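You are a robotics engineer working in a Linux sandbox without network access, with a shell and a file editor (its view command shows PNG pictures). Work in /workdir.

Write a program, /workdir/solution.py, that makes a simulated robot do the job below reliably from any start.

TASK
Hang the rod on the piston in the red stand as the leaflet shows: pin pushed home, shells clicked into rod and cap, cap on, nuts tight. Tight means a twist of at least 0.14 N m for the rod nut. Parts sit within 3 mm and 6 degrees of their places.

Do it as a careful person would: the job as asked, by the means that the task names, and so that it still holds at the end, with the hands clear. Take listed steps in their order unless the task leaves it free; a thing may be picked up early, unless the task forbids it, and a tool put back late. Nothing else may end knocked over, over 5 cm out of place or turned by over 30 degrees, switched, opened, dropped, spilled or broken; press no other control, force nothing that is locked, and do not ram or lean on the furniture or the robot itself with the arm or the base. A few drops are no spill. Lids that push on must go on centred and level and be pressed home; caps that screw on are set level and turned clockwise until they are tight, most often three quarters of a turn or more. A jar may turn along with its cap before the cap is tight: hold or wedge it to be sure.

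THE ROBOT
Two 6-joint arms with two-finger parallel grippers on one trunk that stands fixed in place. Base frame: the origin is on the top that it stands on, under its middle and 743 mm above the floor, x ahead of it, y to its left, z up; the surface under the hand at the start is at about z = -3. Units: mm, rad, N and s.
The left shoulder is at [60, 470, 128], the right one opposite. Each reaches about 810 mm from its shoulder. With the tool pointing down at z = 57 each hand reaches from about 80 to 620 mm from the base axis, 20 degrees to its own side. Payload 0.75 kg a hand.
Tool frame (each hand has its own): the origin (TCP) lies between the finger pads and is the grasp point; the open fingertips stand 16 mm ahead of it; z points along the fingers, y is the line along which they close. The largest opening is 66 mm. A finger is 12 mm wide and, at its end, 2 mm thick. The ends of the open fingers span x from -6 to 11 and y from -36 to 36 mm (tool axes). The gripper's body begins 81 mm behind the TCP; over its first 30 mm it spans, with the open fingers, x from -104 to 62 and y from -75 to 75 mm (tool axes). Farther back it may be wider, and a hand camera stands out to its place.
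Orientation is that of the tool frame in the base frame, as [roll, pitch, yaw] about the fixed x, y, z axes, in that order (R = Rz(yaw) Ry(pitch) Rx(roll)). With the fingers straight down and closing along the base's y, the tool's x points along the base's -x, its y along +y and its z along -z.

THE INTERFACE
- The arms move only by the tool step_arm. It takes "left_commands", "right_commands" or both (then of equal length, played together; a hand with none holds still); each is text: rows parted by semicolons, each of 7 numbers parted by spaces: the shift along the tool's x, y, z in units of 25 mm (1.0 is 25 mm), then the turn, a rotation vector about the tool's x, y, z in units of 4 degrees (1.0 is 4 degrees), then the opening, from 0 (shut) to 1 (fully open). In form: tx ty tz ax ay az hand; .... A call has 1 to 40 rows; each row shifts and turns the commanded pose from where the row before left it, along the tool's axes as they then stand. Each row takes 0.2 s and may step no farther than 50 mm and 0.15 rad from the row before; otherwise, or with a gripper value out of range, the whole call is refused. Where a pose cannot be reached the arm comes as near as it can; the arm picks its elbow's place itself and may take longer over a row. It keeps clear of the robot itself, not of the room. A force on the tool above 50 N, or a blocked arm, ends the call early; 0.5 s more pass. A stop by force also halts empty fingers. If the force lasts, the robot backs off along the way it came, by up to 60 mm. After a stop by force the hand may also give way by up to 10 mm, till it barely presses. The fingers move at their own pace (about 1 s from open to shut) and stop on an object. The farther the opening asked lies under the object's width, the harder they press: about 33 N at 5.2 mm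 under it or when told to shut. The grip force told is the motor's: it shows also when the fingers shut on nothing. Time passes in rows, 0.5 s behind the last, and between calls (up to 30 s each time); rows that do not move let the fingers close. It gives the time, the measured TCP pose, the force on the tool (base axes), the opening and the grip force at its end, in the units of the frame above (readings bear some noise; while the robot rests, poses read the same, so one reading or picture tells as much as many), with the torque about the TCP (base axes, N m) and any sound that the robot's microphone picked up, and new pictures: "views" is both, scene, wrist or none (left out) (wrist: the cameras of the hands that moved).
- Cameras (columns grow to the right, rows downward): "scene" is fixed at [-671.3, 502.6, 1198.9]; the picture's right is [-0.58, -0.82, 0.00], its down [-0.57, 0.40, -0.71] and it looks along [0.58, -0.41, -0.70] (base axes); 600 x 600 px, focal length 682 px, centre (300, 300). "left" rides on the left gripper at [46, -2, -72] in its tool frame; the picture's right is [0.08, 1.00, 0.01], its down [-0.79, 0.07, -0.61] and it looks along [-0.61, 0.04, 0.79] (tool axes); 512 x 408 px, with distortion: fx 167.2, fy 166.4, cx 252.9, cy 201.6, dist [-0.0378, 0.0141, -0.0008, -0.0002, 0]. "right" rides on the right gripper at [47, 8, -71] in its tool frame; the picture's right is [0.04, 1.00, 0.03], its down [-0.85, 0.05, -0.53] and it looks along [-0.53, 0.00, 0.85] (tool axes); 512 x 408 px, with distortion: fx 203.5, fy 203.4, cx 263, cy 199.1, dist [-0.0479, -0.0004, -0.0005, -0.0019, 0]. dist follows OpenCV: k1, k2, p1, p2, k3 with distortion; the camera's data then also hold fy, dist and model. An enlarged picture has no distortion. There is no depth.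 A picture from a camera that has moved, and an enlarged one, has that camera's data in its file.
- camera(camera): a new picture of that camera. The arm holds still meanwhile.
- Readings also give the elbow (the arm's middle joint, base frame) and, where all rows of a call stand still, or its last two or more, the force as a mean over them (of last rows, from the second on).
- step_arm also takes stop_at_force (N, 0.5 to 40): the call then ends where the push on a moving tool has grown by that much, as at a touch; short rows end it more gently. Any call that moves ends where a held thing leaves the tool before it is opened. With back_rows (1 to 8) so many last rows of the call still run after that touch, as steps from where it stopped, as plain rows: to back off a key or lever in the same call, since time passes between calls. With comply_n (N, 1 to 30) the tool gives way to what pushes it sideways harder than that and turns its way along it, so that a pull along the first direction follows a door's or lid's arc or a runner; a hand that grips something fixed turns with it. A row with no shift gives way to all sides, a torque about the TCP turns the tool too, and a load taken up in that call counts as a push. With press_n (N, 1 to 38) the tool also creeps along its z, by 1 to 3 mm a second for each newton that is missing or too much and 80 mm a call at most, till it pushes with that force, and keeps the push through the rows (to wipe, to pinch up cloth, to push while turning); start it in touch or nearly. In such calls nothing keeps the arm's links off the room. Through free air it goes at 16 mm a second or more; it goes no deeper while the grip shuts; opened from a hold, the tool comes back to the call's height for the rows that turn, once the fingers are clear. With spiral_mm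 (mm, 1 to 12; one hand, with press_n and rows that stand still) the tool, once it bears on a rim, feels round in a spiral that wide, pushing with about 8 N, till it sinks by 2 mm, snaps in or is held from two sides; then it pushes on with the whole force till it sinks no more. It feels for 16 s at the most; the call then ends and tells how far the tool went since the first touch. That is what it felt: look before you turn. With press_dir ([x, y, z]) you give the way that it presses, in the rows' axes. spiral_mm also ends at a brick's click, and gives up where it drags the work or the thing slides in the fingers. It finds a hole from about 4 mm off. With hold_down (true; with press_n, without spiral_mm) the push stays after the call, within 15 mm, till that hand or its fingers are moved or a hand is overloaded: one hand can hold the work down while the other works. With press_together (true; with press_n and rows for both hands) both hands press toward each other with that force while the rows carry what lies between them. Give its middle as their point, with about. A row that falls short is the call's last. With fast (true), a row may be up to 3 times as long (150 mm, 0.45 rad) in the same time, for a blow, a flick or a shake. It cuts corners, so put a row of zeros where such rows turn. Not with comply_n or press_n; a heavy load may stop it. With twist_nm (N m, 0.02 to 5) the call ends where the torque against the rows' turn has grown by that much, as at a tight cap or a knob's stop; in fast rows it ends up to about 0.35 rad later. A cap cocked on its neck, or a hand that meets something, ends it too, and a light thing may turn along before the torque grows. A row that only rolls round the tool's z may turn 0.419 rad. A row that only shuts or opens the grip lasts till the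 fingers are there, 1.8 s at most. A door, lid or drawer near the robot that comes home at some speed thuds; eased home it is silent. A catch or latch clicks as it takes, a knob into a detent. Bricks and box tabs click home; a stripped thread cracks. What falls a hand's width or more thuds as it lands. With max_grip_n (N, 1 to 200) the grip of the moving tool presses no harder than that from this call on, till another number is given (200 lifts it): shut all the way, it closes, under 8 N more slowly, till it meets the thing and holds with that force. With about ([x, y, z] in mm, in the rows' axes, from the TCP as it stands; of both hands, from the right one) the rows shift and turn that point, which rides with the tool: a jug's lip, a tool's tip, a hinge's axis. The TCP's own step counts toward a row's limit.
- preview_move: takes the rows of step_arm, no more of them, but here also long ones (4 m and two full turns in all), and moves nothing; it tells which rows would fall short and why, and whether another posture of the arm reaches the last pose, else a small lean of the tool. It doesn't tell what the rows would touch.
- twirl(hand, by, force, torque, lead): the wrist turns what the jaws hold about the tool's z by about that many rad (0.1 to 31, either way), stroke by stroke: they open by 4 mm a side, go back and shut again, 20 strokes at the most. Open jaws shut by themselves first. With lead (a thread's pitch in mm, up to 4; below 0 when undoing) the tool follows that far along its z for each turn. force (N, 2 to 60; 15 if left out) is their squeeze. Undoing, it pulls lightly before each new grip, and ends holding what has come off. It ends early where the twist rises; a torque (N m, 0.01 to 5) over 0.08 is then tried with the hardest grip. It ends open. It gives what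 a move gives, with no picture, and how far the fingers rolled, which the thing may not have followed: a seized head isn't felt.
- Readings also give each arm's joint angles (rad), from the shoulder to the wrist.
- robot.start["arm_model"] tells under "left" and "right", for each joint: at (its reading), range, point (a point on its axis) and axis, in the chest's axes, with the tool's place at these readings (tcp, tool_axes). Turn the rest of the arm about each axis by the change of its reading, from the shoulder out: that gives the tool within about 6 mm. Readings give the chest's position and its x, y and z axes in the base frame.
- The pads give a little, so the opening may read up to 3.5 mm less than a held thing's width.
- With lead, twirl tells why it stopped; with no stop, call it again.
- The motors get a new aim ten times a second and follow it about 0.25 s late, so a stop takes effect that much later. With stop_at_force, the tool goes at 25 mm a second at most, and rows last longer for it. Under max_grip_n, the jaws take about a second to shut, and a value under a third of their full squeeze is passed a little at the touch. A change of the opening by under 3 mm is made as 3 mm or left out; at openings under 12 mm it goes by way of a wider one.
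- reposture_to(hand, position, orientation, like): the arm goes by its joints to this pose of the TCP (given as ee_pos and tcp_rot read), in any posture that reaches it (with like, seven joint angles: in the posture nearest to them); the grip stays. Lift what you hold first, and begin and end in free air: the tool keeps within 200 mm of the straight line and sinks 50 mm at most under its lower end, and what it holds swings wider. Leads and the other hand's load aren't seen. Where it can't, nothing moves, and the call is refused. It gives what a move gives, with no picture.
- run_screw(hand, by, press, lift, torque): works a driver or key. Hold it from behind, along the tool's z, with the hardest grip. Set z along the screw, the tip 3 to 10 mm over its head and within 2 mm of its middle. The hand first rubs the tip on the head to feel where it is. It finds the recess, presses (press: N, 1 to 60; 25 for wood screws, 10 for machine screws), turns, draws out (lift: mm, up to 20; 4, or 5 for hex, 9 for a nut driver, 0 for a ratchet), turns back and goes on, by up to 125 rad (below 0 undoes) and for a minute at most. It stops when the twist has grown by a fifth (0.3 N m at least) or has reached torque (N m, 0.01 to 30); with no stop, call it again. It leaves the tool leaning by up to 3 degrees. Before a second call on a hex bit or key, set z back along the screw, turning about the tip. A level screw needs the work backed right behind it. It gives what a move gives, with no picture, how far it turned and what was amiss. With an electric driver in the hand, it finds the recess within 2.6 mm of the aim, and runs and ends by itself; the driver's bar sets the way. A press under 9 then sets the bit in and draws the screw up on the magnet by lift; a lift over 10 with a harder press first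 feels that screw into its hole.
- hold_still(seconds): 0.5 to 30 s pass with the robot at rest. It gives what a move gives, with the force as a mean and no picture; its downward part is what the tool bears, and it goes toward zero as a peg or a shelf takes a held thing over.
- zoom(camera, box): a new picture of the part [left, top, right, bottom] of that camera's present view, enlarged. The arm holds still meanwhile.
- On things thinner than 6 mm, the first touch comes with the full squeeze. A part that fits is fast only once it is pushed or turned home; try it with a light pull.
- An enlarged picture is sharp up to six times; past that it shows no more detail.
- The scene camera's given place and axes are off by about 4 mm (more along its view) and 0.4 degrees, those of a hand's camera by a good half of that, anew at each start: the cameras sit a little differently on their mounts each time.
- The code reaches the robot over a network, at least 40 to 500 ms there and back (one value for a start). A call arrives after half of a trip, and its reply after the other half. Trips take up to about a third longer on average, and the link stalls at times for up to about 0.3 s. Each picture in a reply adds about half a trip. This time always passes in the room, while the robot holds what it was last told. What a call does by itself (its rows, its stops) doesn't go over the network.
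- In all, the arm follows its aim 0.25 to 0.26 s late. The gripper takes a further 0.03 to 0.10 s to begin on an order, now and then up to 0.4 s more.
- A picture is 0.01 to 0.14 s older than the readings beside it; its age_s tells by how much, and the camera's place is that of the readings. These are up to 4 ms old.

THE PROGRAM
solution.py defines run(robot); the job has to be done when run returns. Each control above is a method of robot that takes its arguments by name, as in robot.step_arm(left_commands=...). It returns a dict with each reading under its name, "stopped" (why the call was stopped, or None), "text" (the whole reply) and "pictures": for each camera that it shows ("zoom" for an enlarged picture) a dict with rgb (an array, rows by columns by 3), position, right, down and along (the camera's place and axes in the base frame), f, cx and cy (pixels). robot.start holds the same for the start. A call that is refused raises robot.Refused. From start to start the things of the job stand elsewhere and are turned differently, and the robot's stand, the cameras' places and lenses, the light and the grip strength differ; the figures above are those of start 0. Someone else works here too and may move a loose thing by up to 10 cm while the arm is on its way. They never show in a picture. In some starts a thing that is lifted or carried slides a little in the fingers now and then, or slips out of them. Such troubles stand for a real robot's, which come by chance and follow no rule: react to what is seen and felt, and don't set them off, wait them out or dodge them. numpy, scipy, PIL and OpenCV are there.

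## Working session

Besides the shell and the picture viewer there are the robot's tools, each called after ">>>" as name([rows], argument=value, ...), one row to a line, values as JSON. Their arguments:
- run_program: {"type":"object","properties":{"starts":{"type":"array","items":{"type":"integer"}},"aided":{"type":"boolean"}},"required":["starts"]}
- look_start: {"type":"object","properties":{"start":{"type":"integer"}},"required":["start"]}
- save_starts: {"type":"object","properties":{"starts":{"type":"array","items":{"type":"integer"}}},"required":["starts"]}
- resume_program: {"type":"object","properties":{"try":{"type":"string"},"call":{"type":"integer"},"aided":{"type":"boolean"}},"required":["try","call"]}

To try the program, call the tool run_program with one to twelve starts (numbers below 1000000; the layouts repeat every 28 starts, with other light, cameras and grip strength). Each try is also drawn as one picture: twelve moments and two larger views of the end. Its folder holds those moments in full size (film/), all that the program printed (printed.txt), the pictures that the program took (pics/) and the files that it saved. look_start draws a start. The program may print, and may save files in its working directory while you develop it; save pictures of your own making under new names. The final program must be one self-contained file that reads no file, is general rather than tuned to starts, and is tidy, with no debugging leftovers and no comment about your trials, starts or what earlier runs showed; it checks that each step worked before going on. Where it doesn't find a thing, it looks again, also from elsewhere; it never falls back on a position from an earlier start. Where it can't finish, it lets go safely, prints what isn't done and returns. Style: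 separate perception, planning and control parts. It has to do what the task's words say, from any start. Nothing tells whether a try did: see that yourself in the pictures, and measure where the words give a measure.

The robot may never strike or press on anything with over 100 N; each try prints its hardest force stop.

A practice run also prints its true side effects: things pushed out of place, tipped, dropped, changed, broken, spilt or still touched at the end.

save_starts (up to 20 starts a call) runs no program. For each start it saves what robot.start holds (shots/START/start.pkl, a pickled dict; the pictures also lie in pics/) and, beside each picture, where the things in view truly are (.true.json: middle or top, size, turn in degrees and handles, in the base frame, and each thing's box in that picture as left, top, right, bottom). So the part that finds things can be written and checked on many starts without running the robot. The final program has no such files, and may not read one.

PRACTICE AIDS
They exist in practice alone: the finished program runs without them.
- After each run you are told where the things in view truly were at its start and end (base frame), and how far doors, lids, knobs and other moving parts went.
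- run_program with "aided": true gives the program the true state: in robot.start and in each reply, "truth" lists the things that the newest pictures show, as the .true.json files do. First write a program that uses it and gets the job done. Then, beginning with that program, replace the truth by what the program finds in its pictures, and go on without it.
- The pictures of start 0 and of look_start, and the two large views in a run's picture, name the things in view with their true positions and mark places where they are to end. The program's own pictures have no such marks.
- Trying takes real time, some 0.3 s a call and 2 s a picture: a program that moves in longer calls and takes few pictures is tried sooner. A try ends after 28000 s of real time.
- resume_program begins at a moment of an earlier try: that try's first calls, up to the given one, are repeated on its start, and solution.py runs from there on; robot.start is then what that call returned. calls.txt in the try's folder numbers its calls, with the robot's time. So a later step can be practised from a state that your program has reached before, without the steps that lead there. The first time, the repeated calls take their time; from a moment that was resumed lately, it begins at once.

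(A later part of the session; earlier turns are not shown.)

```bash
cd /workdir; cat src/22_space.py src/24_planner.py
```

```text
def block(T, low, high, radius=0.):
    """A box at pose T, widened by a radius round its own z."""
    middle = (np.array(low) + high) / 2
    return np.r_[inv(T @ shift(middle))[:3].ravel(), high - middle, radius]


def part_blocks(part):
    if part.name != 'leaflet':
        return [block(part.T, *box) for box in part.shape.boxes]
    (top, half, height), depth = part.shape.boxes[0, 1], part.shape.high[0]
    sheet = part.T @ turn(1, np.arctan2(top, height))
    return [block(sheet, (-4, -half - 4, 0), (12, half + 4, np.hypot(top, height) + 4)),
            block(part.T, (top / 2, -half, 0), (depth, half, height / 2)),
            block(part.T, (top * 0.8, -half, 0), (depth, half, height * 0.8)), block(part.T, *part.shape.boxes[1])]


def robot_blocks(foot, shoulders):
    """The mast, whose foot has the given pose, and the arms' bases."""
    blocks = [block(foot, (0, 0, -20), (0, 0, 45), 50), block(foot, (-29, -29, 0), (29, 29, 65), 5),
              block(foot, (0, 0, 0), (0, 0, 102), 32), block(foot @ MAST_POSE, (0, 0, 0), (0, 0, 800), 18)]
    for x, y, _ in shoulders:
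        at = shift([x, y, 0])
        blocks += [block(at, (-20, -7, 0), (12, 7, 84), 98), block(at, (0, 0, 0), (0, 0, 97), 92),
                   block(at, (0, 0, 0), (0, 0, 160), 55), block(at, (-200, -105, -20), (105, 105, 12))]
    return blocks


def block_distances(blocks, balls):
    """Clearance between each ball (x, y, z, radius) and each block."""
    frames = blocks[:, :12].reshape(-1, 4)
    d = np.abs(balls[:, :3] @ frames[:, :3].T + frames[:, 3]).reshape(len(balls), -1, 3) - blocks[:, 12:15]

    def join(a, b):
        return np.where((a > 0) & (b > 0), np.sqrt(a * a + b * b), np.maximum(a, b))
    return join(join(d[..., 0], d[..., 1]) - blocks[:, 15], d[..., 2]) - balls[:, 3:]


def ball_clearance(a, b):
    return np.min(cdist(a[:, :3], b[:, :3]) - a[:, 3:] - b[:, 3], initial=1000)


def placed(T, balls):
    return np.column_stack([apply(T, balls[:, :3]), balls[:, 3]])


def finger_balls(width):
    """Points on the fingers' edges, in the tool's frame."""
    z = np.array([15.35, 8, 0, -9, -19, -30, -42, -55])
    xs = [np.interp(z, [-50, -34, 15.35], x) for x in ([-27, -20.5, -1.6], [0, 0, 3.5], [28.5, 19, 8.5])]
    inner, outer = 0.1 * (15.35 - z), np.interp(z, [-55, -33, 15.35], [27.5, 24, 1.5])
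    lines = [(xs[0], inner), (xs[2], inner)] + [(x, outer) for x in xs]
    return np.vstack([np.column_stack([x, side * (width / 2 + y), z, (15.35 - z) / 25])
                      for side in (-1, 1) for x, y in lines])


def hand_balls(seat):
    """The gripper's rail, motor, camera bracket and camera, in the tool's frame."""
    return np.array([(x, y, -88, 20) for x in (-8, 8) for y in np.linspace(-64, 64, 7)]
                    + [(x, y, -99, 16) for x in (-26, 20) for y in (-35, 0, 35)]
                    + [(-22, 0, -115, 31), (0, 0, -118, 30), (-55, 0, -122, 23)]
                    + [(x, y, z, 23) for x, z in ((-78, -121), (-100, -112)) for y in (-9, 9)]
                    + [(*apply(seat, [0, 0, -11]), 16)])


def link_balls(points, T):
    """The wrist, the forearm and the upper arm."""
    shoulder, elbow, wrist = points[1:4]
    runs = ((wrist + T[:3, 2] * 50, wrist, [42] * 3), (wrist * 0.85 + elbow * 0.15, elbow, [38, 38, 32, 32, 32, 36, 50]),
            (elbow * 0.85 + shoulder * 0.15, elbow * 0.4 + shoulder * 0.6, [40] * 4))
    return np.vstack([np.column_stack([np.linspace(a, b, len(radii)), radii]) for a, b, radii in runs])


class Space:
    """What one arm has to keep clear of.

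    Only the fingers and the load may come up to the blocks that are there to be touched.
    """

    SWEEP = np.array([520, 520, 420, 220, 220, 120])  # mm that the hand moves per rad of each joint
    GUARD = (2, 14, 4.5)  # mm that the robot keeps between its body and the hand, the forearm and the fingers

    def __init__(self, arm, blocks, touched, balls):
        self.cal, self.kin, self.shunned = arm.cal, arm.kin, arm.shunned
        self.blocks, self.hard, self.balls = np.array(blocks + touched), len(blocks), balls
        self.guarded = np.array(robot_blocks(np.eye(4), [self.kin.shoulder]))
        self.hand, self.fingers, self.tips = hand_balls(arm.cal.seat()), None, None

    def gripping(self, width, load=()):
        """This space for fingers at some width, with the points of a load in the tool's frame."""
        space = copy.copy(self)
        space.fingers = finger_balls(width)
        space.tips = np.vstack([space.fingers, np.pad(np.reshape(load, (-1, 3)), ((0, 0), (0, 1)))])
        return space

    def body(self, q, true=True):
        """Balls that cover the hand, the links, and the fingers with their load; if not true, as the robot has them."""
        T, points = self.cal.chain(q) if true else self.kin.chain(q)[:2]
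        links, tips = (link_balls(points, T), self.tips) if true else (link_balls(points, T)[:-4], self.fingers)
        return placed(T, self.hand), links, placed(T, tips)

    def clearance(self, q):
        """The least room round the arm; the robot guards its own body by the uncorrected readings."""
        hand, links, tips = self.body(q)
        guarded = np.vstack([balls + [0, 0, 0, more] for balls, more in zip(self.body(q, False), self.GUARD)])
        return min(block_distances(self.blocks, np.vstack([hand, links[:-2]])).min(),
                   block_distances(self.blocks[:self.hard], tips).min(),
                   ball_clearance(np.vstack([hand, links, tips]), self.balls),
                   3 * block_distances(self.guarded, guarded).min(),
                   3 * (ball_clearance(np.vstack([hand, tips]), links[3:]) - 10))

    def strain(self, q):
        """Cost of a posture: near the joints' ends, with a straight wrist, stretched out or unlucky before."""
        room = np.minimum(q - self.kin.low, self.kin.high - q)
        return (np.sum(np.maximum(1 - room / 0.25, 0)) * 2 + np.interp(abs(q[4]), [0.2, 0.25, 0.45], [99, 3, 0])
                + max(0.9 - q[2], 0) * 3 + 0.15 * abs(q[3]) + 0.05 * abs(q[5]) + 0.2 * (q[4] < 0)
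                + sum(3 * np.exp(-norm(q - bad) / 0.4) for bad in self.shunned))

    def least_strain(self, T):
        postures = (self.kin.ik(T, bend) for bend in (1, -1))
        return min((self.strain(q) for q in postures if self.kin.within_limits(q)), default=np.inf)

    def rate(self, poses):
        """Cost of passing through some tool poses in one posture, and the joints at the first."""
        best = np.inf, None
        for bend in (1, -1):
            joints = list(itertools.takewhile(lambda q: q is not None, (self.cal.reading(T, bend) for T in poses)))
            if len(joints) < len(poses) or np.abs(np.diff(joints, axis=0)).max(initial=0) > 0.8:
                continue
            cost = max(self.strain(q) for q in joints)
            if cost < best[0]:
                room = min(self.clearance(q) for q in joints)
                cost += 6 * np.exp(-room / 5) + 0.5 * np.exp(-room / 25) + 5 * max(-room, 0)
                if room > -4 and cost < best[0]:
                    best = cost, joints[0]
        return best

    def route(self, start, goal):
        """Corners of a clear path through joint space, with ample room if there is such a path."""
        try:
            return self.route_with(start, goal, 22)
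        except Failed:
            return self.route_with(start, goal, 10)

    def route_with(self, start, goal, margin):
        """Corners of a path that leaves so many mm of room; it needs less close to its ends."""
        ends = [(q, self.clearance(q) - 3) for q in (start, goal)]

        def reach(a, b):
            """The farthest clear point on the way from a to b."""
            length, done, last = max(norm((b - a) * self.SWEEP), 1e-6), 0., a
            while True:
                q = b if done >= length else a + (b - a) * done / length
                spare = self.clearance(q) - min([margin] + [c + 0.1 * norm((q - e) * self.SWEEP) for e, c in ends])
                if spare < 0:
                    return last
                if q is b:
                    return b
                done, last = done + max(spare, 7), q if abs(q[4]) > 0.2 else last

        route, ahead = [start], self.connect(start, goal, reach)
        while len(ahead) > 1:
            skip = next(i for i in range(len(ahead) - 1, 0, -1) if i == 1 or reach(ahead[0], ahead[i]) is ahead[i])
            ahead = ahead[skip:]
            route.append(ahead[0])
        return route

    def connect(self, start, goal, reach):
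        """Grows a tree of clear moves from each end until the two meet."""
        if reach(start, goal) is goal:
            return [start, goal]
        random = np.random.default_rng(len(self.shunned))
        trees = [[start]], [[goal]]
        for attempt in range(240):
            near, far = trees[attempt % 2], trees[1 - attempt % 2]
            if attempt < 6:
                end = near[0][0]
                aim = self.cal.reading(shift(EZ * 50 * (1 + attempt // 2)) @ self.cal.tool(end), np.sign(end[4]))
            else:
                aim = start + (goal - start) * random.random() - np.array([0, 0.5, 0.1, 0, 0, 0]) * random.random()
                aim = aim + random.standard_normal(6) * (0.1 + attempt / 200)
            if not self.kin.within_limits(aim, 0.1) or abs(aim[4]) < 0.2:
                continue
            grown = []
            for tree in (near, far):
                branch = min(tree, key=lambda path: norm((path[-1] - aim) * self.SWEEP))
                aim = reach(branch[-1], aim)
                grown.append(branch + [aim])
                tree.append(grown[-1])
            if grown[0][-1] is grown[1][-1]:
                path = grown[0] + grown[1][-2::-1]
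                return path if path[0] is start else path[::-1]
        raise Failed(f'the {self.kin.hand} arm finds no clear way')


def eased(route):
    """Rows of joint angles along a route, slow at each corner."""
    rows = []
    for a, b in zip(route, route[1:]):
        count = int(max(norm((b - a) * Space.SWEEP) / 34, np.abs(b - a).max() / 0.1)) + 2
        t = np.linspace(0, 1, count + 1)[1:]
        rows += list(a + np.outer(0.35 * t + 0.65 * (1 - np.cos(np.pi * t)) / 2, b - a))
    return rows
Goal = namedtuple('Goal', 'path bases')  # the poses that a part passes on its way in, and what it may touch
Move = namedtuple('Move', 'cost arm grasp path q')  # path: the part's poses; q: the joints where the move begins


def cheapest(moves, count=1):
    return sorted((move for move in moves if move.q is not None), key=lambda move: move.cost)[:count]


def total(moves):
    return sum(move.cost for move in moves) if moves else np.inf


def from_above(T, height, bases=()):
    return Goal([raised(T, height), raised(T, height / 2), T], list(bases))


class Planner:
    """Chooses hands and grasps. A plan is a list of moves; it is empty when there is no way."""

    STANDOFF = 60  # mm from which a hand comes straight at a part
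    LIFT = 18  # mm by which the fingers leave a nut between two strokes
    FAIR = 14  # the cost of a plan that needs no alternative

    def __init__(self, cell):
        self.cell = cell
        self.random = np.random.default_rng(2)

    @staticmethod
    def lowest(tool, grasp):
        """The height of the fingers' lowest point."""
        return placed(tool, finger_balls(grasp.width))[:, 2].min()

    def takes(self, arm, part, grasps):
        """The ways to pick a part up, best first. A part that is in a hand already stays as it is."""
        if self.cell.holder(part):
            return [Move(0., arm, grasp, [], arm.q) for grasp in grasps
                    if arm.held is part and np.allclose(grasp.T, arm.grasp.T)]
        space, moves = self.cell.space(arm, [part], alone=True), []
        floor = apply(part.T, part.shape.edges[:, 0])[:, 2].min()
        for grasp in grasps:
            T = part.T @ grasp.T
            if T[2, 2] < -0.5 and self.lowest(T, grasp) > floor - 1:
                poses = [backed(T, self.STANDOFF), backed(T, 15), T, raised(T, self.STANDOFF)]
                cost, q = space.gripping(grasp.width + 2 * grasp.spare).rate(poses)
                moves.append(Move(cost + grasp.cost + 3 * abs(T[2, 1]), arm, grasp, [part.T], q))
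        return cheapest(moves, None)

    def puts(self, arm, part, grasps, goal):
        """For each grasp the best way to bring a part to its goal, best first."""
        space, moves = self.cell.space(arm, goal.bases, alone=True, without=part), []
        for grasp in grasps:
            loaded = space.gripping(grasp.width + grasp.spare, apply(inv(grasp.T), part.outline))
            options = []
            for path in (np.array(goal.path) @ twin for twin in part.twins):
                tools = list(path @ grasp.T)
                if tools[-1][2, 2] < 0 and self.lowest(tools[-1], grasp) > self.cell.bench.z - 1:
                    cost, q = loaded.rate(tools + [backed(tools[-1], 25)])
                    options.append(Move(cost + grasp.cost, arm, grasp, path, q))
            moves += [best._replace(grasp=grasp._replace(T=twin @ grasp.T), path=best.path @ inv(twin))
                      for best in cheapest(options) for twin in part.twins]
        return cheapest(moves, None)

    def put_cost(self, part, goal):
        """How hard it is for the better hand to fit a part, however it came by it."""
        return min(total(self.puts(arm, part, fitting_grasps(part), goal)[:1]) for arm in self.cell.arms)

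    def poke(self, poses, way, width, touching):
        """The best way for either hand to press with its fingertips in one of some (cost, tool pose)."""
        moves = []
        for arm in self.cell.arms:
            space = self.cell.space(arm, touching, alone=True).gripping(width)
            for extra, T in poses:
                path = [shift(way) @ T, T]
                cost, q = space.rate([backed(path[0], 15), *path])
                moves.append(Move(cost + extra + 0.002 * gap(arm.pose(), T)[0], arm, None, path, q))
        return cheapest(moves)

    def stroke(self, arms, nut, touching):
        """The grip from which one of some hands can turn a nut farthest."""
        moves = []
        for arm, grasp in itertools.product(arms, fitting_grasps(nut)):
            space = self.cell.space(arm, touching, alone=True).gripping(grasp.width)
            path = [nut.T @ turn(2, -angle * DEG) for angle in range(0, 720, 15)]
            costs, joints = zip(*[space.rate([backed(T @ grasp.T, self.LIFT), T @ grasp.T]) for T in path[:24]] * 2)
            for first in (i for i in range(0, 24, 4) if joints[i] is not None):
                end = first + 1
                while end <= first + 20 and costs[end] < self.FAIR and norm(joints[end] - joints[end - 1]) < 0.8:
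                    end += 1
                cost = np.mean(costs[first:end]) + costs[first] + 60 / (end - first - 0.9)
                moves.append(Move(cost + grasp.cost, arm, grasp, path[first:end], joints[first]))
        return cheapest(moves)

    def swivel(self, piston, angle):
        """The grip from which a hand can turn the piston farthest toward an angle; a half turn may go either way."""
        moves, width = [], 6 * piston.size + 2 * SPARE
        ways = [way for way in (angle, angle - np.sign(angle) * 2 * np.pi) if abs(way) < 3.4]
        for arm in self.cell.arms:
            space = self.cell.space(arm, [piston], alone=True).gripping(width)
            for grasp, way in itertools.product(all_round(piston, skirt_grasps(piston, width)), ways):
                path = [piston.T @ turn(2, a) for a in np.linspace(0, way, int(abs(way) / 0.1) + 2)]
                tools = [backed(piston.T @ grasp.T, distance) for distance in (self.STANDOFF, 20, 0)]
                for count, T in enumerate(path[1:], 1):
                    cost, q = space.rate(tools + [T @ grasp.T, backed(T @ grasp.T, self.STANDOFF)])
                    if q is None:
                        break
                    moves.append(Move(cost + 12 / count, arm, grasp, path[:count + 1], q))
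        return cheapest(moves)

    def delivery(self, part, goal, grasps=None):
        """The best way to bring a part to its goal, with one hand if that is good enough."""
        grasps = grasps or fitting_grasps(part)
        plan = self.direct(part, grasps, goal)
        if total(plan) < self.FAIR or part.name in ('shell', 'nut'):
            return plan
        return min(plan, self.passed(part, grasps, goal), key=total)

    def direct(self, part, grasps, goal):
        """The best (take, put) for one hand alone."""
        plans = []
        for arm in self.cell.arms:
            puts = self.puts(arm, part, grasps, goal)
            plans += [[take, put] for take in self.takes(arm, part, [put.grasp for put in puts])
                      for put in puts if put.grasp is take.grasp]
        return min(plans, key=total, default=[])

    def passed(self, part, grasps, goal):
        """The best (take, give, receive, put) with a pass from hand to hand."""
        pairs = []
        for giver, taker in itertools.permutations(self.cell.arms):
            takes = self.takes(giver, part, [giver.grasp] if giver.held else all_round(part, lifting_grasps(part)))[:12]
            puts = self.puts(taker, part, grasps, goal) if takes else []
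            for take, put in itertools.product(takes, puts[::len(puts) // 100 * 2 + 1]):
                room = self.room_between(take, put)
                if room > 4:
                    pairs.append((take.cost + put.cost + 6 * np.exp(-room / 5), take, put))
        pairs.sort(key=lambda pair: pair[0])
        meetings = ((take, self.meeting(part, take, put), put) for _, take, put in pairs[:40])
        return min(itertools.islice(([take, *meeting, put] for take, meeting, put in meetings if meeting), 8),
                   key=total, default=[])

    def room_between(self, *moves):
        """Clearance between two hands on one part."""
        return ball_clearance(*[placed(m.grasp.T, np.vstack([hand_balls(m.arm.cal.seat()),
                                                             finger_balls(m.grasp.width + SPARE)])) for m in moves])

    def meeting(self, part, give, receive):
        """Where two hands with their grasps on a part can best meet, low over the bare bench: (give, receive)."""
        spaces = [self.cell.space(m.arm, alone=True, without=part).gripping(
            m.grasp.width + 2 * SPARE, apply(inv(m.grasp.T), part.outline)) for m in (give, receive)]
        directions = [m.grasp.T[:3, 2] for m in (give, receive)]
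        places = self.random.uniform((120, -200, 110), (450, 200, 330), (300, 3))
        options = []
        for place, room in zip(places, self.cell.room(places, part)):
            wanted = [unit(unit(place - m.arm.kin.shoulder) - 0.8 * EZ + 0.5 * self.random.standard_normal(3))
                      for m in (give, receive)]
            spin = self.random.standard_normal(3)
            T = pose(Rotation.align_vectors([*wanted, spin], [*directions, EX], [1, 1, 0.05])[0].as_matrix(), place)
            T = T @ shift(-part.shape.middle)
            options.append((sum(s.least_strain(T @ m.grasp.T) for s, m in zip(spaces, (give, receive)))
                            + place[2] / 200 + np.interp(room, [0, 60], [1, 0]), T))
        for cost, T in sorted(options, key=lambda option: option[0])[:40]:
            rated = [s.rate([backed(T @ m.grasp.T, d) for d in order])
                     for s, m, order in zip(spaces, (give, receive), ((0, self.STANDOFF), (self.STANDOFF, 0)))]
            if all(q is not None and s.clearance(q) > 25 for s, (_, q) in zip(spaces, rated)):
                links = [s.body(q)[1] for s, (_, q) in zip(spaces, rated)]
                if ball_clearance(*links) > 60:
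                    return [m._replace(cost=cost / 2, path=[T], q=q) for m, (_, q) in zip((give, receive), rated)]
        return []

    def best_take(self, part, grasps):
        return cheapest(sum((self.takes(arm, part, all_round(part, grasps)) for arm in self.cell.arms), []))

    def drag(self, nut):
        """The best way to draw a nut out of a corner; there is none unless that makes it easier to pick up."""
        def take_cost(T):
            with self.cell.supposing(nut, T):
                return total(self.best_take(nut, lifting_grasps(nut)))

        moves, blocks, cost = [], np.array(self.cell.blocks([nut])), take_cost(nut.T)
        for way in (60 * rot(2, angle * DEG)[:, 0] for angle in range(0, 360, 15) if cost > self.FAIR / 2):
            track = np.array([(*(nut.middle() + share * way), 9) for share in (0.25, 0.5, 0.75, 1)])
            if block_distances(blocks, track).min() > 3:
                onward = take_cost(shift(way) @ nut.T)
                moves += self.poke([(onward, shift(way) @ nut.T @ hook) for hook in hooks(nut)], -way, 0, [nut])
        return cheapest(move for move in moves if move.cost < cost)

    def righting(self, part):
        """The best way to pick a part up so that it can be put on its usual side."""
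        return self.best_take(part, [grasp for grasp in lifting_grasps(part) if (part.rests[0] @ grasp.T)[2, 2] < -0.5])

    def detour(self, part, cost_onward):
        """The best way to put a part down on the bare bench, so that the job can go on from there.

        A part that cannot be put on its usual side at once is put on the next one. Returns (cost, plan).
        """
        places = self.random.uniform((60, -380, 0), (480, 380, 0), (400, 3)) + self.cell.bench.z * EZ
        places = places[self.cell.room(places, part) > part.extent / 2 + 15][:40]
        places = sorted(places, key=lambda place: abs(place[1]) + 0.3 * norm(place - part.middle()))
        for rest in part.rests[:2]:
            poses = [pose(rot(2, self.random.uniform(-np.pi, np.pi)), place) @ part.lying(rest) for place in places]
            plans = (self.delivery(part, from_above(T, 40), fitting_grasps(part) + lifting_grasps(part)) for T in poses)
            options = []
            for plan in itertools.islice(filter(None, plans), 12):
                with self.cell.supposing(part, plan[-1].path[-1]):
                    onward = cost_onward() if rest is part.rests[0] else self.FAIR + total(self.righting(part))
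                options.append((max(total(plan), onward) + 0.1 * min(total(plan), onward), plan))
                if sum(cost < self.FAIR for cost, _ in options) == 3:
                    break
            if options:
                return min(options, key=lambda option: option[0])
        return np.inf, []
```

```bash
cd /workdir; cat src/32_cell.py src/35_nuts.py
```

```text
class Cell:
    """The robot and what it knows of its workplace: it looks, and it moves clear of things."""

    # Poses from which the hands' cameras survey the bench: bearing toward the other arm, distance from
    # the shoulder, and the tool's lean outward, lean to the side and roll.
    SURVEY = ((15, 270, 0, 0, 0), (45, 330, 0, -15, 0), (72, 400, 8, 0, 0), (55, 400, 12, 20, 90),
              (35, 400, 18, -20, -90), (60, 330, 25, 0, 130), (65, 220, -8, 10, -45), (80, 190, -10, 0, 20))
    SAFE_HEIGHT = 335

    def __init__(self, robot):
        self.link = Link(robot)
        self.arms = [Arm(self.link, hand) for hand in HANDS]
        self.scene = View(robot.start['pictures']['scene'])
        self.bench, self.kit = Bench(), Kit()
        self.foot = np.eye(4)  # the pose of the mast's foot

    def other(self, arm):
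        return self.arms[arm is self.arms[0]]

    def holder(self, part):
        return next((arm for arm in self.arms if arm.held is part), None)

    @contextlib.contextmanager
    def supposing(self, part, T):
        """Takes a part to lie at pose T, and the hands to be empty, while a plan is made."""
        before = part.T, part.base, [arm.held for arm in self.arms]
        part.T, part.base, (self.arms[0].held, self.arms[1].held) = T, None, (None, None)
        try:
            yield
        finally:
            part.T, part.base, (self.arms[0].held, self.arms[1].held) = before

    def things(self):
        """All that is known to stand on the bench or to be in a hand."""
        for arm in self.arms:
            if arm.held:
                arm.held.T = arm.pose() @ arm.hold
        for part in self.kit.loose:
            if part.base:
                part.T = None if part.base.T is None else part.base.T @ part.seat
        return [p for p in (self.kit.leaflet, *self.kit.fixed, *self.kit.loose) if p.T is not None]

    def blocks(self, apart):
        """Blocks for the robot's body and for all things, apart from some and from what sits on those."""
        things = [p for p in self.things() if p not in apart and not (p.base and p.base in apart)]
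        return robot_blocks(self.foot, [arm.kin.shoulder for arm in self.arms]) + sum(map(part_blocks, things), [])

    def room(self, places, part):
        """How far the bench is free round the spots under some places, for a part to lie there."""
        free = cv2.distanceTransform(grow(grow(self.bench.bare, 12), -12).astype(np.uint8), cv2.DIST_L2, 5)
        column, row = (places[:, :2] - self.bench.CORNER).astype(int).T
        balls = np.array([(x, y, self.bench.z + 10, 0) for x, y, _ in places])
        return np.minimum(free[row, column], block_distances(np.array(self.blocks([part])), balls).min(1))

    def space(self, arm, touching=None, alone=False, without=None):
        """The arm's surroundings; alone takes the other arm to be at home.

        Given things that they are touching, the fingers may come up to these and to the bench.
        """
        other = self.other(arm)
        top = [block(np.eye(4), (-900, -1500, -100), (1500, 1500, self.bench.z))]
        hard = self.blocks([arm.held, without, *(touching or [])]) + (top if touching is None else [])
        balls = Space(other, [], [], None).gripping(other.width).body(other.home if alone else other.q)
        load = apply(arm.hold, arm.held.outline) if arm.held else ()
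        return Space(arm, hard, sum(map(part_blocks, touching or []), top), np.vstack(balls)).gripping(arm.width, load)

    def travel(self, arm, q, room=70):
        """Takes an arm to some joint readings.

        The other arm goes home first if it is empty and leaves no way or less room than this; with None, it stays.
        """
        other, space, route = self.other(arm), self.space(arm), None
        if norm(q - arm.q) < 0.01:
            return
        if room and not other.held and norm(other.q - other.home) > 0.1:
            if ball_clearance(np.vstack(space.body(q)), space.balls) > room:
                with contextlib.suppress(Failed):
                    route = space.route(arm.q, q)
            if route is None:
                self.travel(other, other.home, None)
        arm.trail, arm.goal = [], q
        arm.traverse(eased(route or self.space(arm).route(arm.q, q)))

    def blockers(self, looker, *posture):
        """The bodies that may stand in a camera's way, as (shape, pose); posture is the looker's joints and width."""
        bodies = [(p.shape, p.T) for p in self.things()] + [(MAST, self.foot @ MAST_POSE), (MAST_FOOT, self.foot)]
        for arm in self.arms:
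            q, width = posture if posture and arm is looker else (arm.q, arm.width)
            T, points = arm.cal.chain(q)
            bodies += [(FINGERS[side], T @ shift(side * width / 2 * EY)) for side in (-1, 1)]
            bodies += [(LINK, frame(points[i + 1] - points[i], rot(2, q[0])[:, 1], points[i])) for i in (1, 2)]
            if arm is not looker:
                bodies += [(PALM, T), (HAND_CAMERA, arm.camera())]
        return bodies

    def aimed(self, arm, T=None):
        """The whole view of a hand's camera, or of the scene camera, without a new picture."""
        view = copy.copy(arm.lens if arm else self.scene)
        view.T = T if T is not None else arm.camera() if arm else self.scene.T
        return view

    def picture(self, arm, points=None):
        """A new view from a hand's camera, or from the scene camera, enlarged round some points."""
        camera, whole = arm.hand if arm else 'scene', self.aimed(arm)
        if points is None:
            view = View(self.link.call('camera', camera=camera)['pictures'][camera], whole.T)
        else:
            view = View(self.link.call('zoom', camera=camera, box=whole.box(points))['pictures']['zoom'], whole.T)
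        view.blockers = self.blockers(arm)
        return view

    def sees(self, arm, point):
        """Whether a point lies near enough in front of a hand's camera."""
        view = self.aimed(arm)
        return view.holds(view.project(point)) and norm(view.T[:3, 3] - point) < 420

    def pictures(self, points, first=None):
        """Enlarged views of some points from all cameras that face them, beginning with one hand's."""
        middle = points.mean(0)
        arms = [arm for arm in sorted(self.arms, key=lambda arm: arm is not first) if arm is first or self.sees(arm, middle)]
        return [self.picture(arm, points + 8 * unit(points - middle)) for arm in (*arms, None)]

    def take_bearings(self, arm):
        """Improves an arm's calibration by what its camera sees of the bench."""
        view = self.picture(arm)
        information = self.bench.locate(view, 12)
        if information is not None:
            arm.cal.learn(arm.cal.camera_misfit(arm.q, view.T, information))

    def rise(self, arm):
        """Lifts a hand straight up to where nothing on the bench can be in its way."""
        T = arm.pose()
        for lean in np.arange(0, 60, 10) * DEG:
            heading = rot(2, arm.q[0])
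            up = pose(heading @ rot(1, -lean) @ heading.T @ T[:3, :3], [*T[:2, 3], max(T[2, 3], self.SAFE_HEIGHT)])
            if arm.cal.reading(up) is not None:
                return arm.follow(eased([arm.q, arm.cal.reading(up)]))
        raise Failed(f'the {arm.hand} arm cannot rise')

    def find_fingertips(self, arm):
        """Learns how the camera sits on the hand from where it sees the fingers."""
        sights = []
        for width in (25, 45, MAX_WIDTH):
            arm.set_fingers(width)
            view = self.picture(arm, apply(arm.pose(), corners((-15, -width / 2 - 14, 0), (15, width / 2 + 14, 20))))
            view.T, view.blockers = arm.cal.seat(), []
            sights.append((Shape(*[finger_solid(side, arm.width) for side in (-1, 1)]), [view]))
        tip = TIP
        for doubt in (2.5, 0.7):
            fits = [Fit(*sight, shift(tip - TIP), [doubt] * 3 + [0.004] * 3, 0.05, TIP) for sight in sights]
            tip = np.median([apply(fit.T, TIP) for fit in fits], axis=0)
        if np.median([fit.score for fit in fits]) > 0.2:
            arm.cal.learn(arm.cal.fingertip_misfit(apply(inv(arm.cal.seat()), tip)))

    def survey_poses(self, arm):
        inward = -np.sign(arm.kin.shoulder[1])
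        for bearing, distance, lean, side, roll in self.SURVEY:
            heading = rot(2, inward * bearing * DEG)
            R = heading @ rot(1, np.pi - lean * DEG) @ rot(0, inward * side * DEG) @ rot(2, inward * roll * DEG)
            q = arm.kin.ik(pose(R, [*(arm.kin.shoulder + distance * heading[:, 0])[:2], self.SAFE_HEIGHT + 10]))
            if arm.kin.within_limits(q):
                yield q

    def survey(self, arm):
        """Shows the bench to a hand's camera from several poses. Returns (joints, view, information) for each."""
        sightings = []
        for i, q in enumerate(self.survey_poses(arm)):
            arm.follow(eased([arm.q, q]))
            if i == 1:
                self.find_fingertips(arm)
            view = self.picture(arm)
            information = self.bench.locate(view, 110)
            if information is not None and np.all(np.less(gap(view.T, view.told), (100, 0.25))):
                sightings.append((arm.q, view, information))
                self.bench.views.append(view)
        arm.follow(eased([arm.q, arm.home]))
        if len(sightings) < 3:
            raise Failed(f'the {arm.hand} camera does not find itself on the bench')
        return sightings

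    def calibrate(self):
        """Maps the bench and learns the arms' errors on it."""
        for arm in self.arms:
            self.rise(arm)
            arm.follow(eased([arm.q, arm.home + [0.5 * np.sign(arm.kin.shoulder[1]), 0, 0, 0, 0, 0]]))
        self.bench.z = -5.
        for x, y in itertools.product((90, 370), (-370, -70, 230)):
            self.bench.views.append(self.picture(None, corners((x - 140, y - 150, 0), (x + 140, y + 150, 0))))
        tiles = len(self.bench.views)
        self.bench.redraw()
        sightings = {arm.cal: self.survey(arm) for arm in self.arms}
        for _ in range(2):
            self.bench.adjust(tiles)
        tie_bench_to_arms(self.bench, sightings)
        self.bench.redraw()
        self.scene.T = self.bench.views[0].T
        self.find_mast()

    def find_mast(self):
        for doubt in (6, 2):
            self.foot = Fit(MAST_FOOT, self.bench.views, self.foot, [doubt, doubt, doubt / 2, 0.001, 0.001, 0.005], 0.5).T

    def viewpoints(self, arm, point, distance, elevation, space):
        """Reachable (cost, joints) from which a hand's camera faces a point, best across the scene camera's view."""
        random = np.random.default_rng(int(self.link.readings['t']))
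        aim = inv(arm.cal.seat() @ frame(arm.cal.seat()[2, :3] - 0.17 * arm.cal.seat()[0, :3], EY))
        across = unit(np.cross(EZ, self.scene.T[:3, 3] - point))
        options = []
        for _ in range(900):
            higher, further = random.normal(0, 0.25), random.uniform(1, 1.8)
            direction = rot(2, random.uniform(-np.pi, np.pi)) @ rot(1, -elevation - higher)[:, 0]
            T = frame(-direction, random.standard_normal(3), point + direction * distance * further) @ aim
            options.append((2 * abs(higher) + 1.5 * further - 1.5 * abs(direction @ across) + space.least_strain(T), T))
        for cost, T in sorted(options, key=lambda option: option[0])[:120]:
            q = space.rate([T])[1]
            if q is not None and space.clearance(q) > 22:
                yield cost + 0.05 * np.abs(q - arm.q).sum() + (q[4] * arm.q[4] < 0), q

    def face(self, arm, parts, point, distance=150, elevation=0.6, avoid=()):
        """Brings a hand's camera to where it sees some parts well, and tells whether it could.

        Given poses to avoid, it keeps out of the way of the other hand, which is about to take those.
        """
        other, space = self.other(arm), self.space(arm).gripping(MAX_WIDTH)
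        for q in (other.cal.reading(T, np.sign(other.q[4])) for T in avoid):
            space.balls = space.balls if q is None else np.vstack([space.balls, *self.space(other).body(q)])
        options = []
        for cost, q in itertools.islice(self.viewpoints(arm, point, distance, elevation, space), 12):
            view = self.aimed(arm, arm.cal.tool(q) @ arm.cal.seat())
            view.blockers = self.blockers(arm, q, MAX_WIDTH)
            for part in parts:
                seen = apply(part.T, part.shape.seen(view, part.T, 2000)[0])
                cost -= 3 / len(parts) * np.log(1 + np.sum(norm(seen - point) < distance / 3))
            options.append((cost, q))
        for _, q in sorted(options, key=lambda option: option[0])[:3]:
            with contextlib.suppress(Failed):
                self.travel(arm, q, None)
                arm.set_fingers(MAX_WIDTH)
                self.take_bearings(arm)
                return True
        return False

    def look_at(self, parts, point):
        """Has the nearer free hand face a point of some parts, and tells whether one could."""
        arms = sorted(self.arms, key=lambda arm: norm(arm.pose()[:3, 3] - point))
        return any(self.face(arm, parts, point) for arm in arms if not arm.held)

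    def expose(self, part, point):
        """Has a hand face a point of a part, unless the cameras see enough of that part already."""
        shown = 0
        for arm in (None, *[arm for arm in self.arms if self.sees(arm, point)]):
            view = self.aimed(arm)
            view.blockers = self.blockers(arm)
            shown += len(part.shape.seen(view, part.T)[0])
        if shown <= 70:
            self.look_at([part], point)
class NutRunner:
    """Runs the nuts down their studs with the fingers and tightens them."""

    STEP = 0.06  # rad by which a nut is turned between two readings of the twist
    FELT, TIGHT, ENOUGH = 0.12, 0.23, 0.29  # N m as read, of which some 0.06 are the wrist's own friction

    def __init__(self, hands):
        self.hands, self.cell, self.kit = hands, hands.cell, hands.cell.kit

    def look(self, arm, nut):
        """Measures the rod, and a nut on it. Returns the nut's pose as this hand sees it."""
        rod = self.kit.rod
        views = self.cell.pictures(apply(nut.T, corners((-35, -35, -55), (35, 35, 25))), arm)
        ground = measure(rod, views, rod.T, (0.5, 0.5, 0.2, 0.02, 0.02, 0.06), 1., (0, 0, 0))
        rod.found(ground.T)
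        stud = self.kit.stud(np.sign(nut.seat[1, 3]), nut.seat[2, 3] / self.kit.size)
        guess = rod.T @ stud @ turn(2, np.arctan2(nut.seat[1, 0], nut.seat[0, 0]))
        fit = measure(nut, ground.views, guess, (1, 1, 1, 0.01, 0.01, 0.3), 0.15)
        nut.found(fit.T, rod)
        return fit.seen_by(0)

    def height(self, nut):
        """How far a nut stands above the cap."""
        return nut.seat[2, 3] - (ROD_LENGTH + LUG_HEIGHT) * self.kit.size

    def circle(self, arm, T):
        """Joint readings, a step apart, that turn a gripped nut from pose T on, as far as the hand can still leave it."""
        space, hold = self.cell.space(arm, [self.kit.rod, self.kit.cap]), inv(T) @ arm.pose()
        path, bend = [arm.q], np.sign(arm.q[4])
        while len(path) * self.STEP < 5.6:
            q = arm.cal.reading(screwed(T, len(path) * self.STEP) @ hold, bend, 0.12 if path[3:] else 0.03)
            if q is None or norm(q - path[-1]) > 0.3 or space.clearance(q) < 0:
                break
            path.append(q)
        while path and arm.cal.reading(backed(arm.cal.tool(path[-1]), Planner.LIFT + 4), bend, 0.11) is None:
            path.pop()
        return path[1:]

    def turn(self, arm, path, rest):
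        """Follows a path, bearing lightly on the nut. Returns the twist against the hand at its end."""
        arm.bear(path, 4, TIP, rest)
        return -np.dot(self.cell.link.readings[arm.hand + '_wrist_torque'], arm.kin.fk(arm.q)[:3, 2])

    def stroke(self, arm, nut, T, height):
        """Turns a nut that is gripped at pose T, so high above the cap, and lets it go. Returns the greatest twist."""
        rod, width = self.kit.rod, arm.width
        T = frame(rod.T[:3, 2], T[:3, 1], T[:3, 3])
        arm.carry(None)
        nut.found(T, rod)
        hold, path = inv(arm.pose()) @ T, self.circle(arm, T)
        free = (height - 1) / PITCH * 2 * np.pi / self.STEP
        done, felt, peak = 0, 0., 0.
        while done < len(path) and peak < self.ENOUGH and (arm.width < width + 0.6 or peak < self.FELT):
            ahead = 1 if felt > self.FELT else int(np.clip(free - done, 4, 24))
            felt = self.turn(arm, path[done:done + ahead][::-2][::-1], 4 if ahead == 1 else 0)
            done, peak = done + ahead, max(peak, felt)
            require(arm.width > width - 3, 'the nut has left the fingers')
        nut.found(arm.pose() @ hold, rod)
        self.hands.let_go(arm, Planner.LIFT)
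        return peak

    def tighten(self, nut):
        """Turns a nut, stroke by stroke, until it bears on the cap and resists."""
        cell, arms = self.cell, self.cell.arms
        for _ in range(48):
            cell.things()
            plan = self.hands.planner.stroke(arms, nut, [self.kit.rod, self.kit.cap])
            require(plan, 'no hand can turn the nut')
            _, arm, grasp, path, q = plan[0]
            arm.set_fingers(grasp.width + 2 * grasp.spare)
            cell.travel(arm, q, 15)
            if len(arms) > 1:
                arms = [arm]
                cell.take_bearings(arm)
                cell.face(cell.other(arm), [nut, self.kit.rod], nut.middle(), avoid=[T @ grasp.T for T in path[::2]])
            nut.found(path[0], self.kit.rod)
            T = self.look(arm, nut)
            if arm.cal.reading(T @ grasp.T, np.sign(q[4])) is None:
                T = T @ turn(2, -np.pi / 3)
            if self.stroke(arm, nut, self.hands.close_on(arm, nut, T, grasp), self.height(nut)) > self.TIGHT:
                self.look(arm, nut)
                return require(self.height(nut) < 1.5, 'the nut jams above the cap')
        raise Failed('the nut does not come tight')
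```

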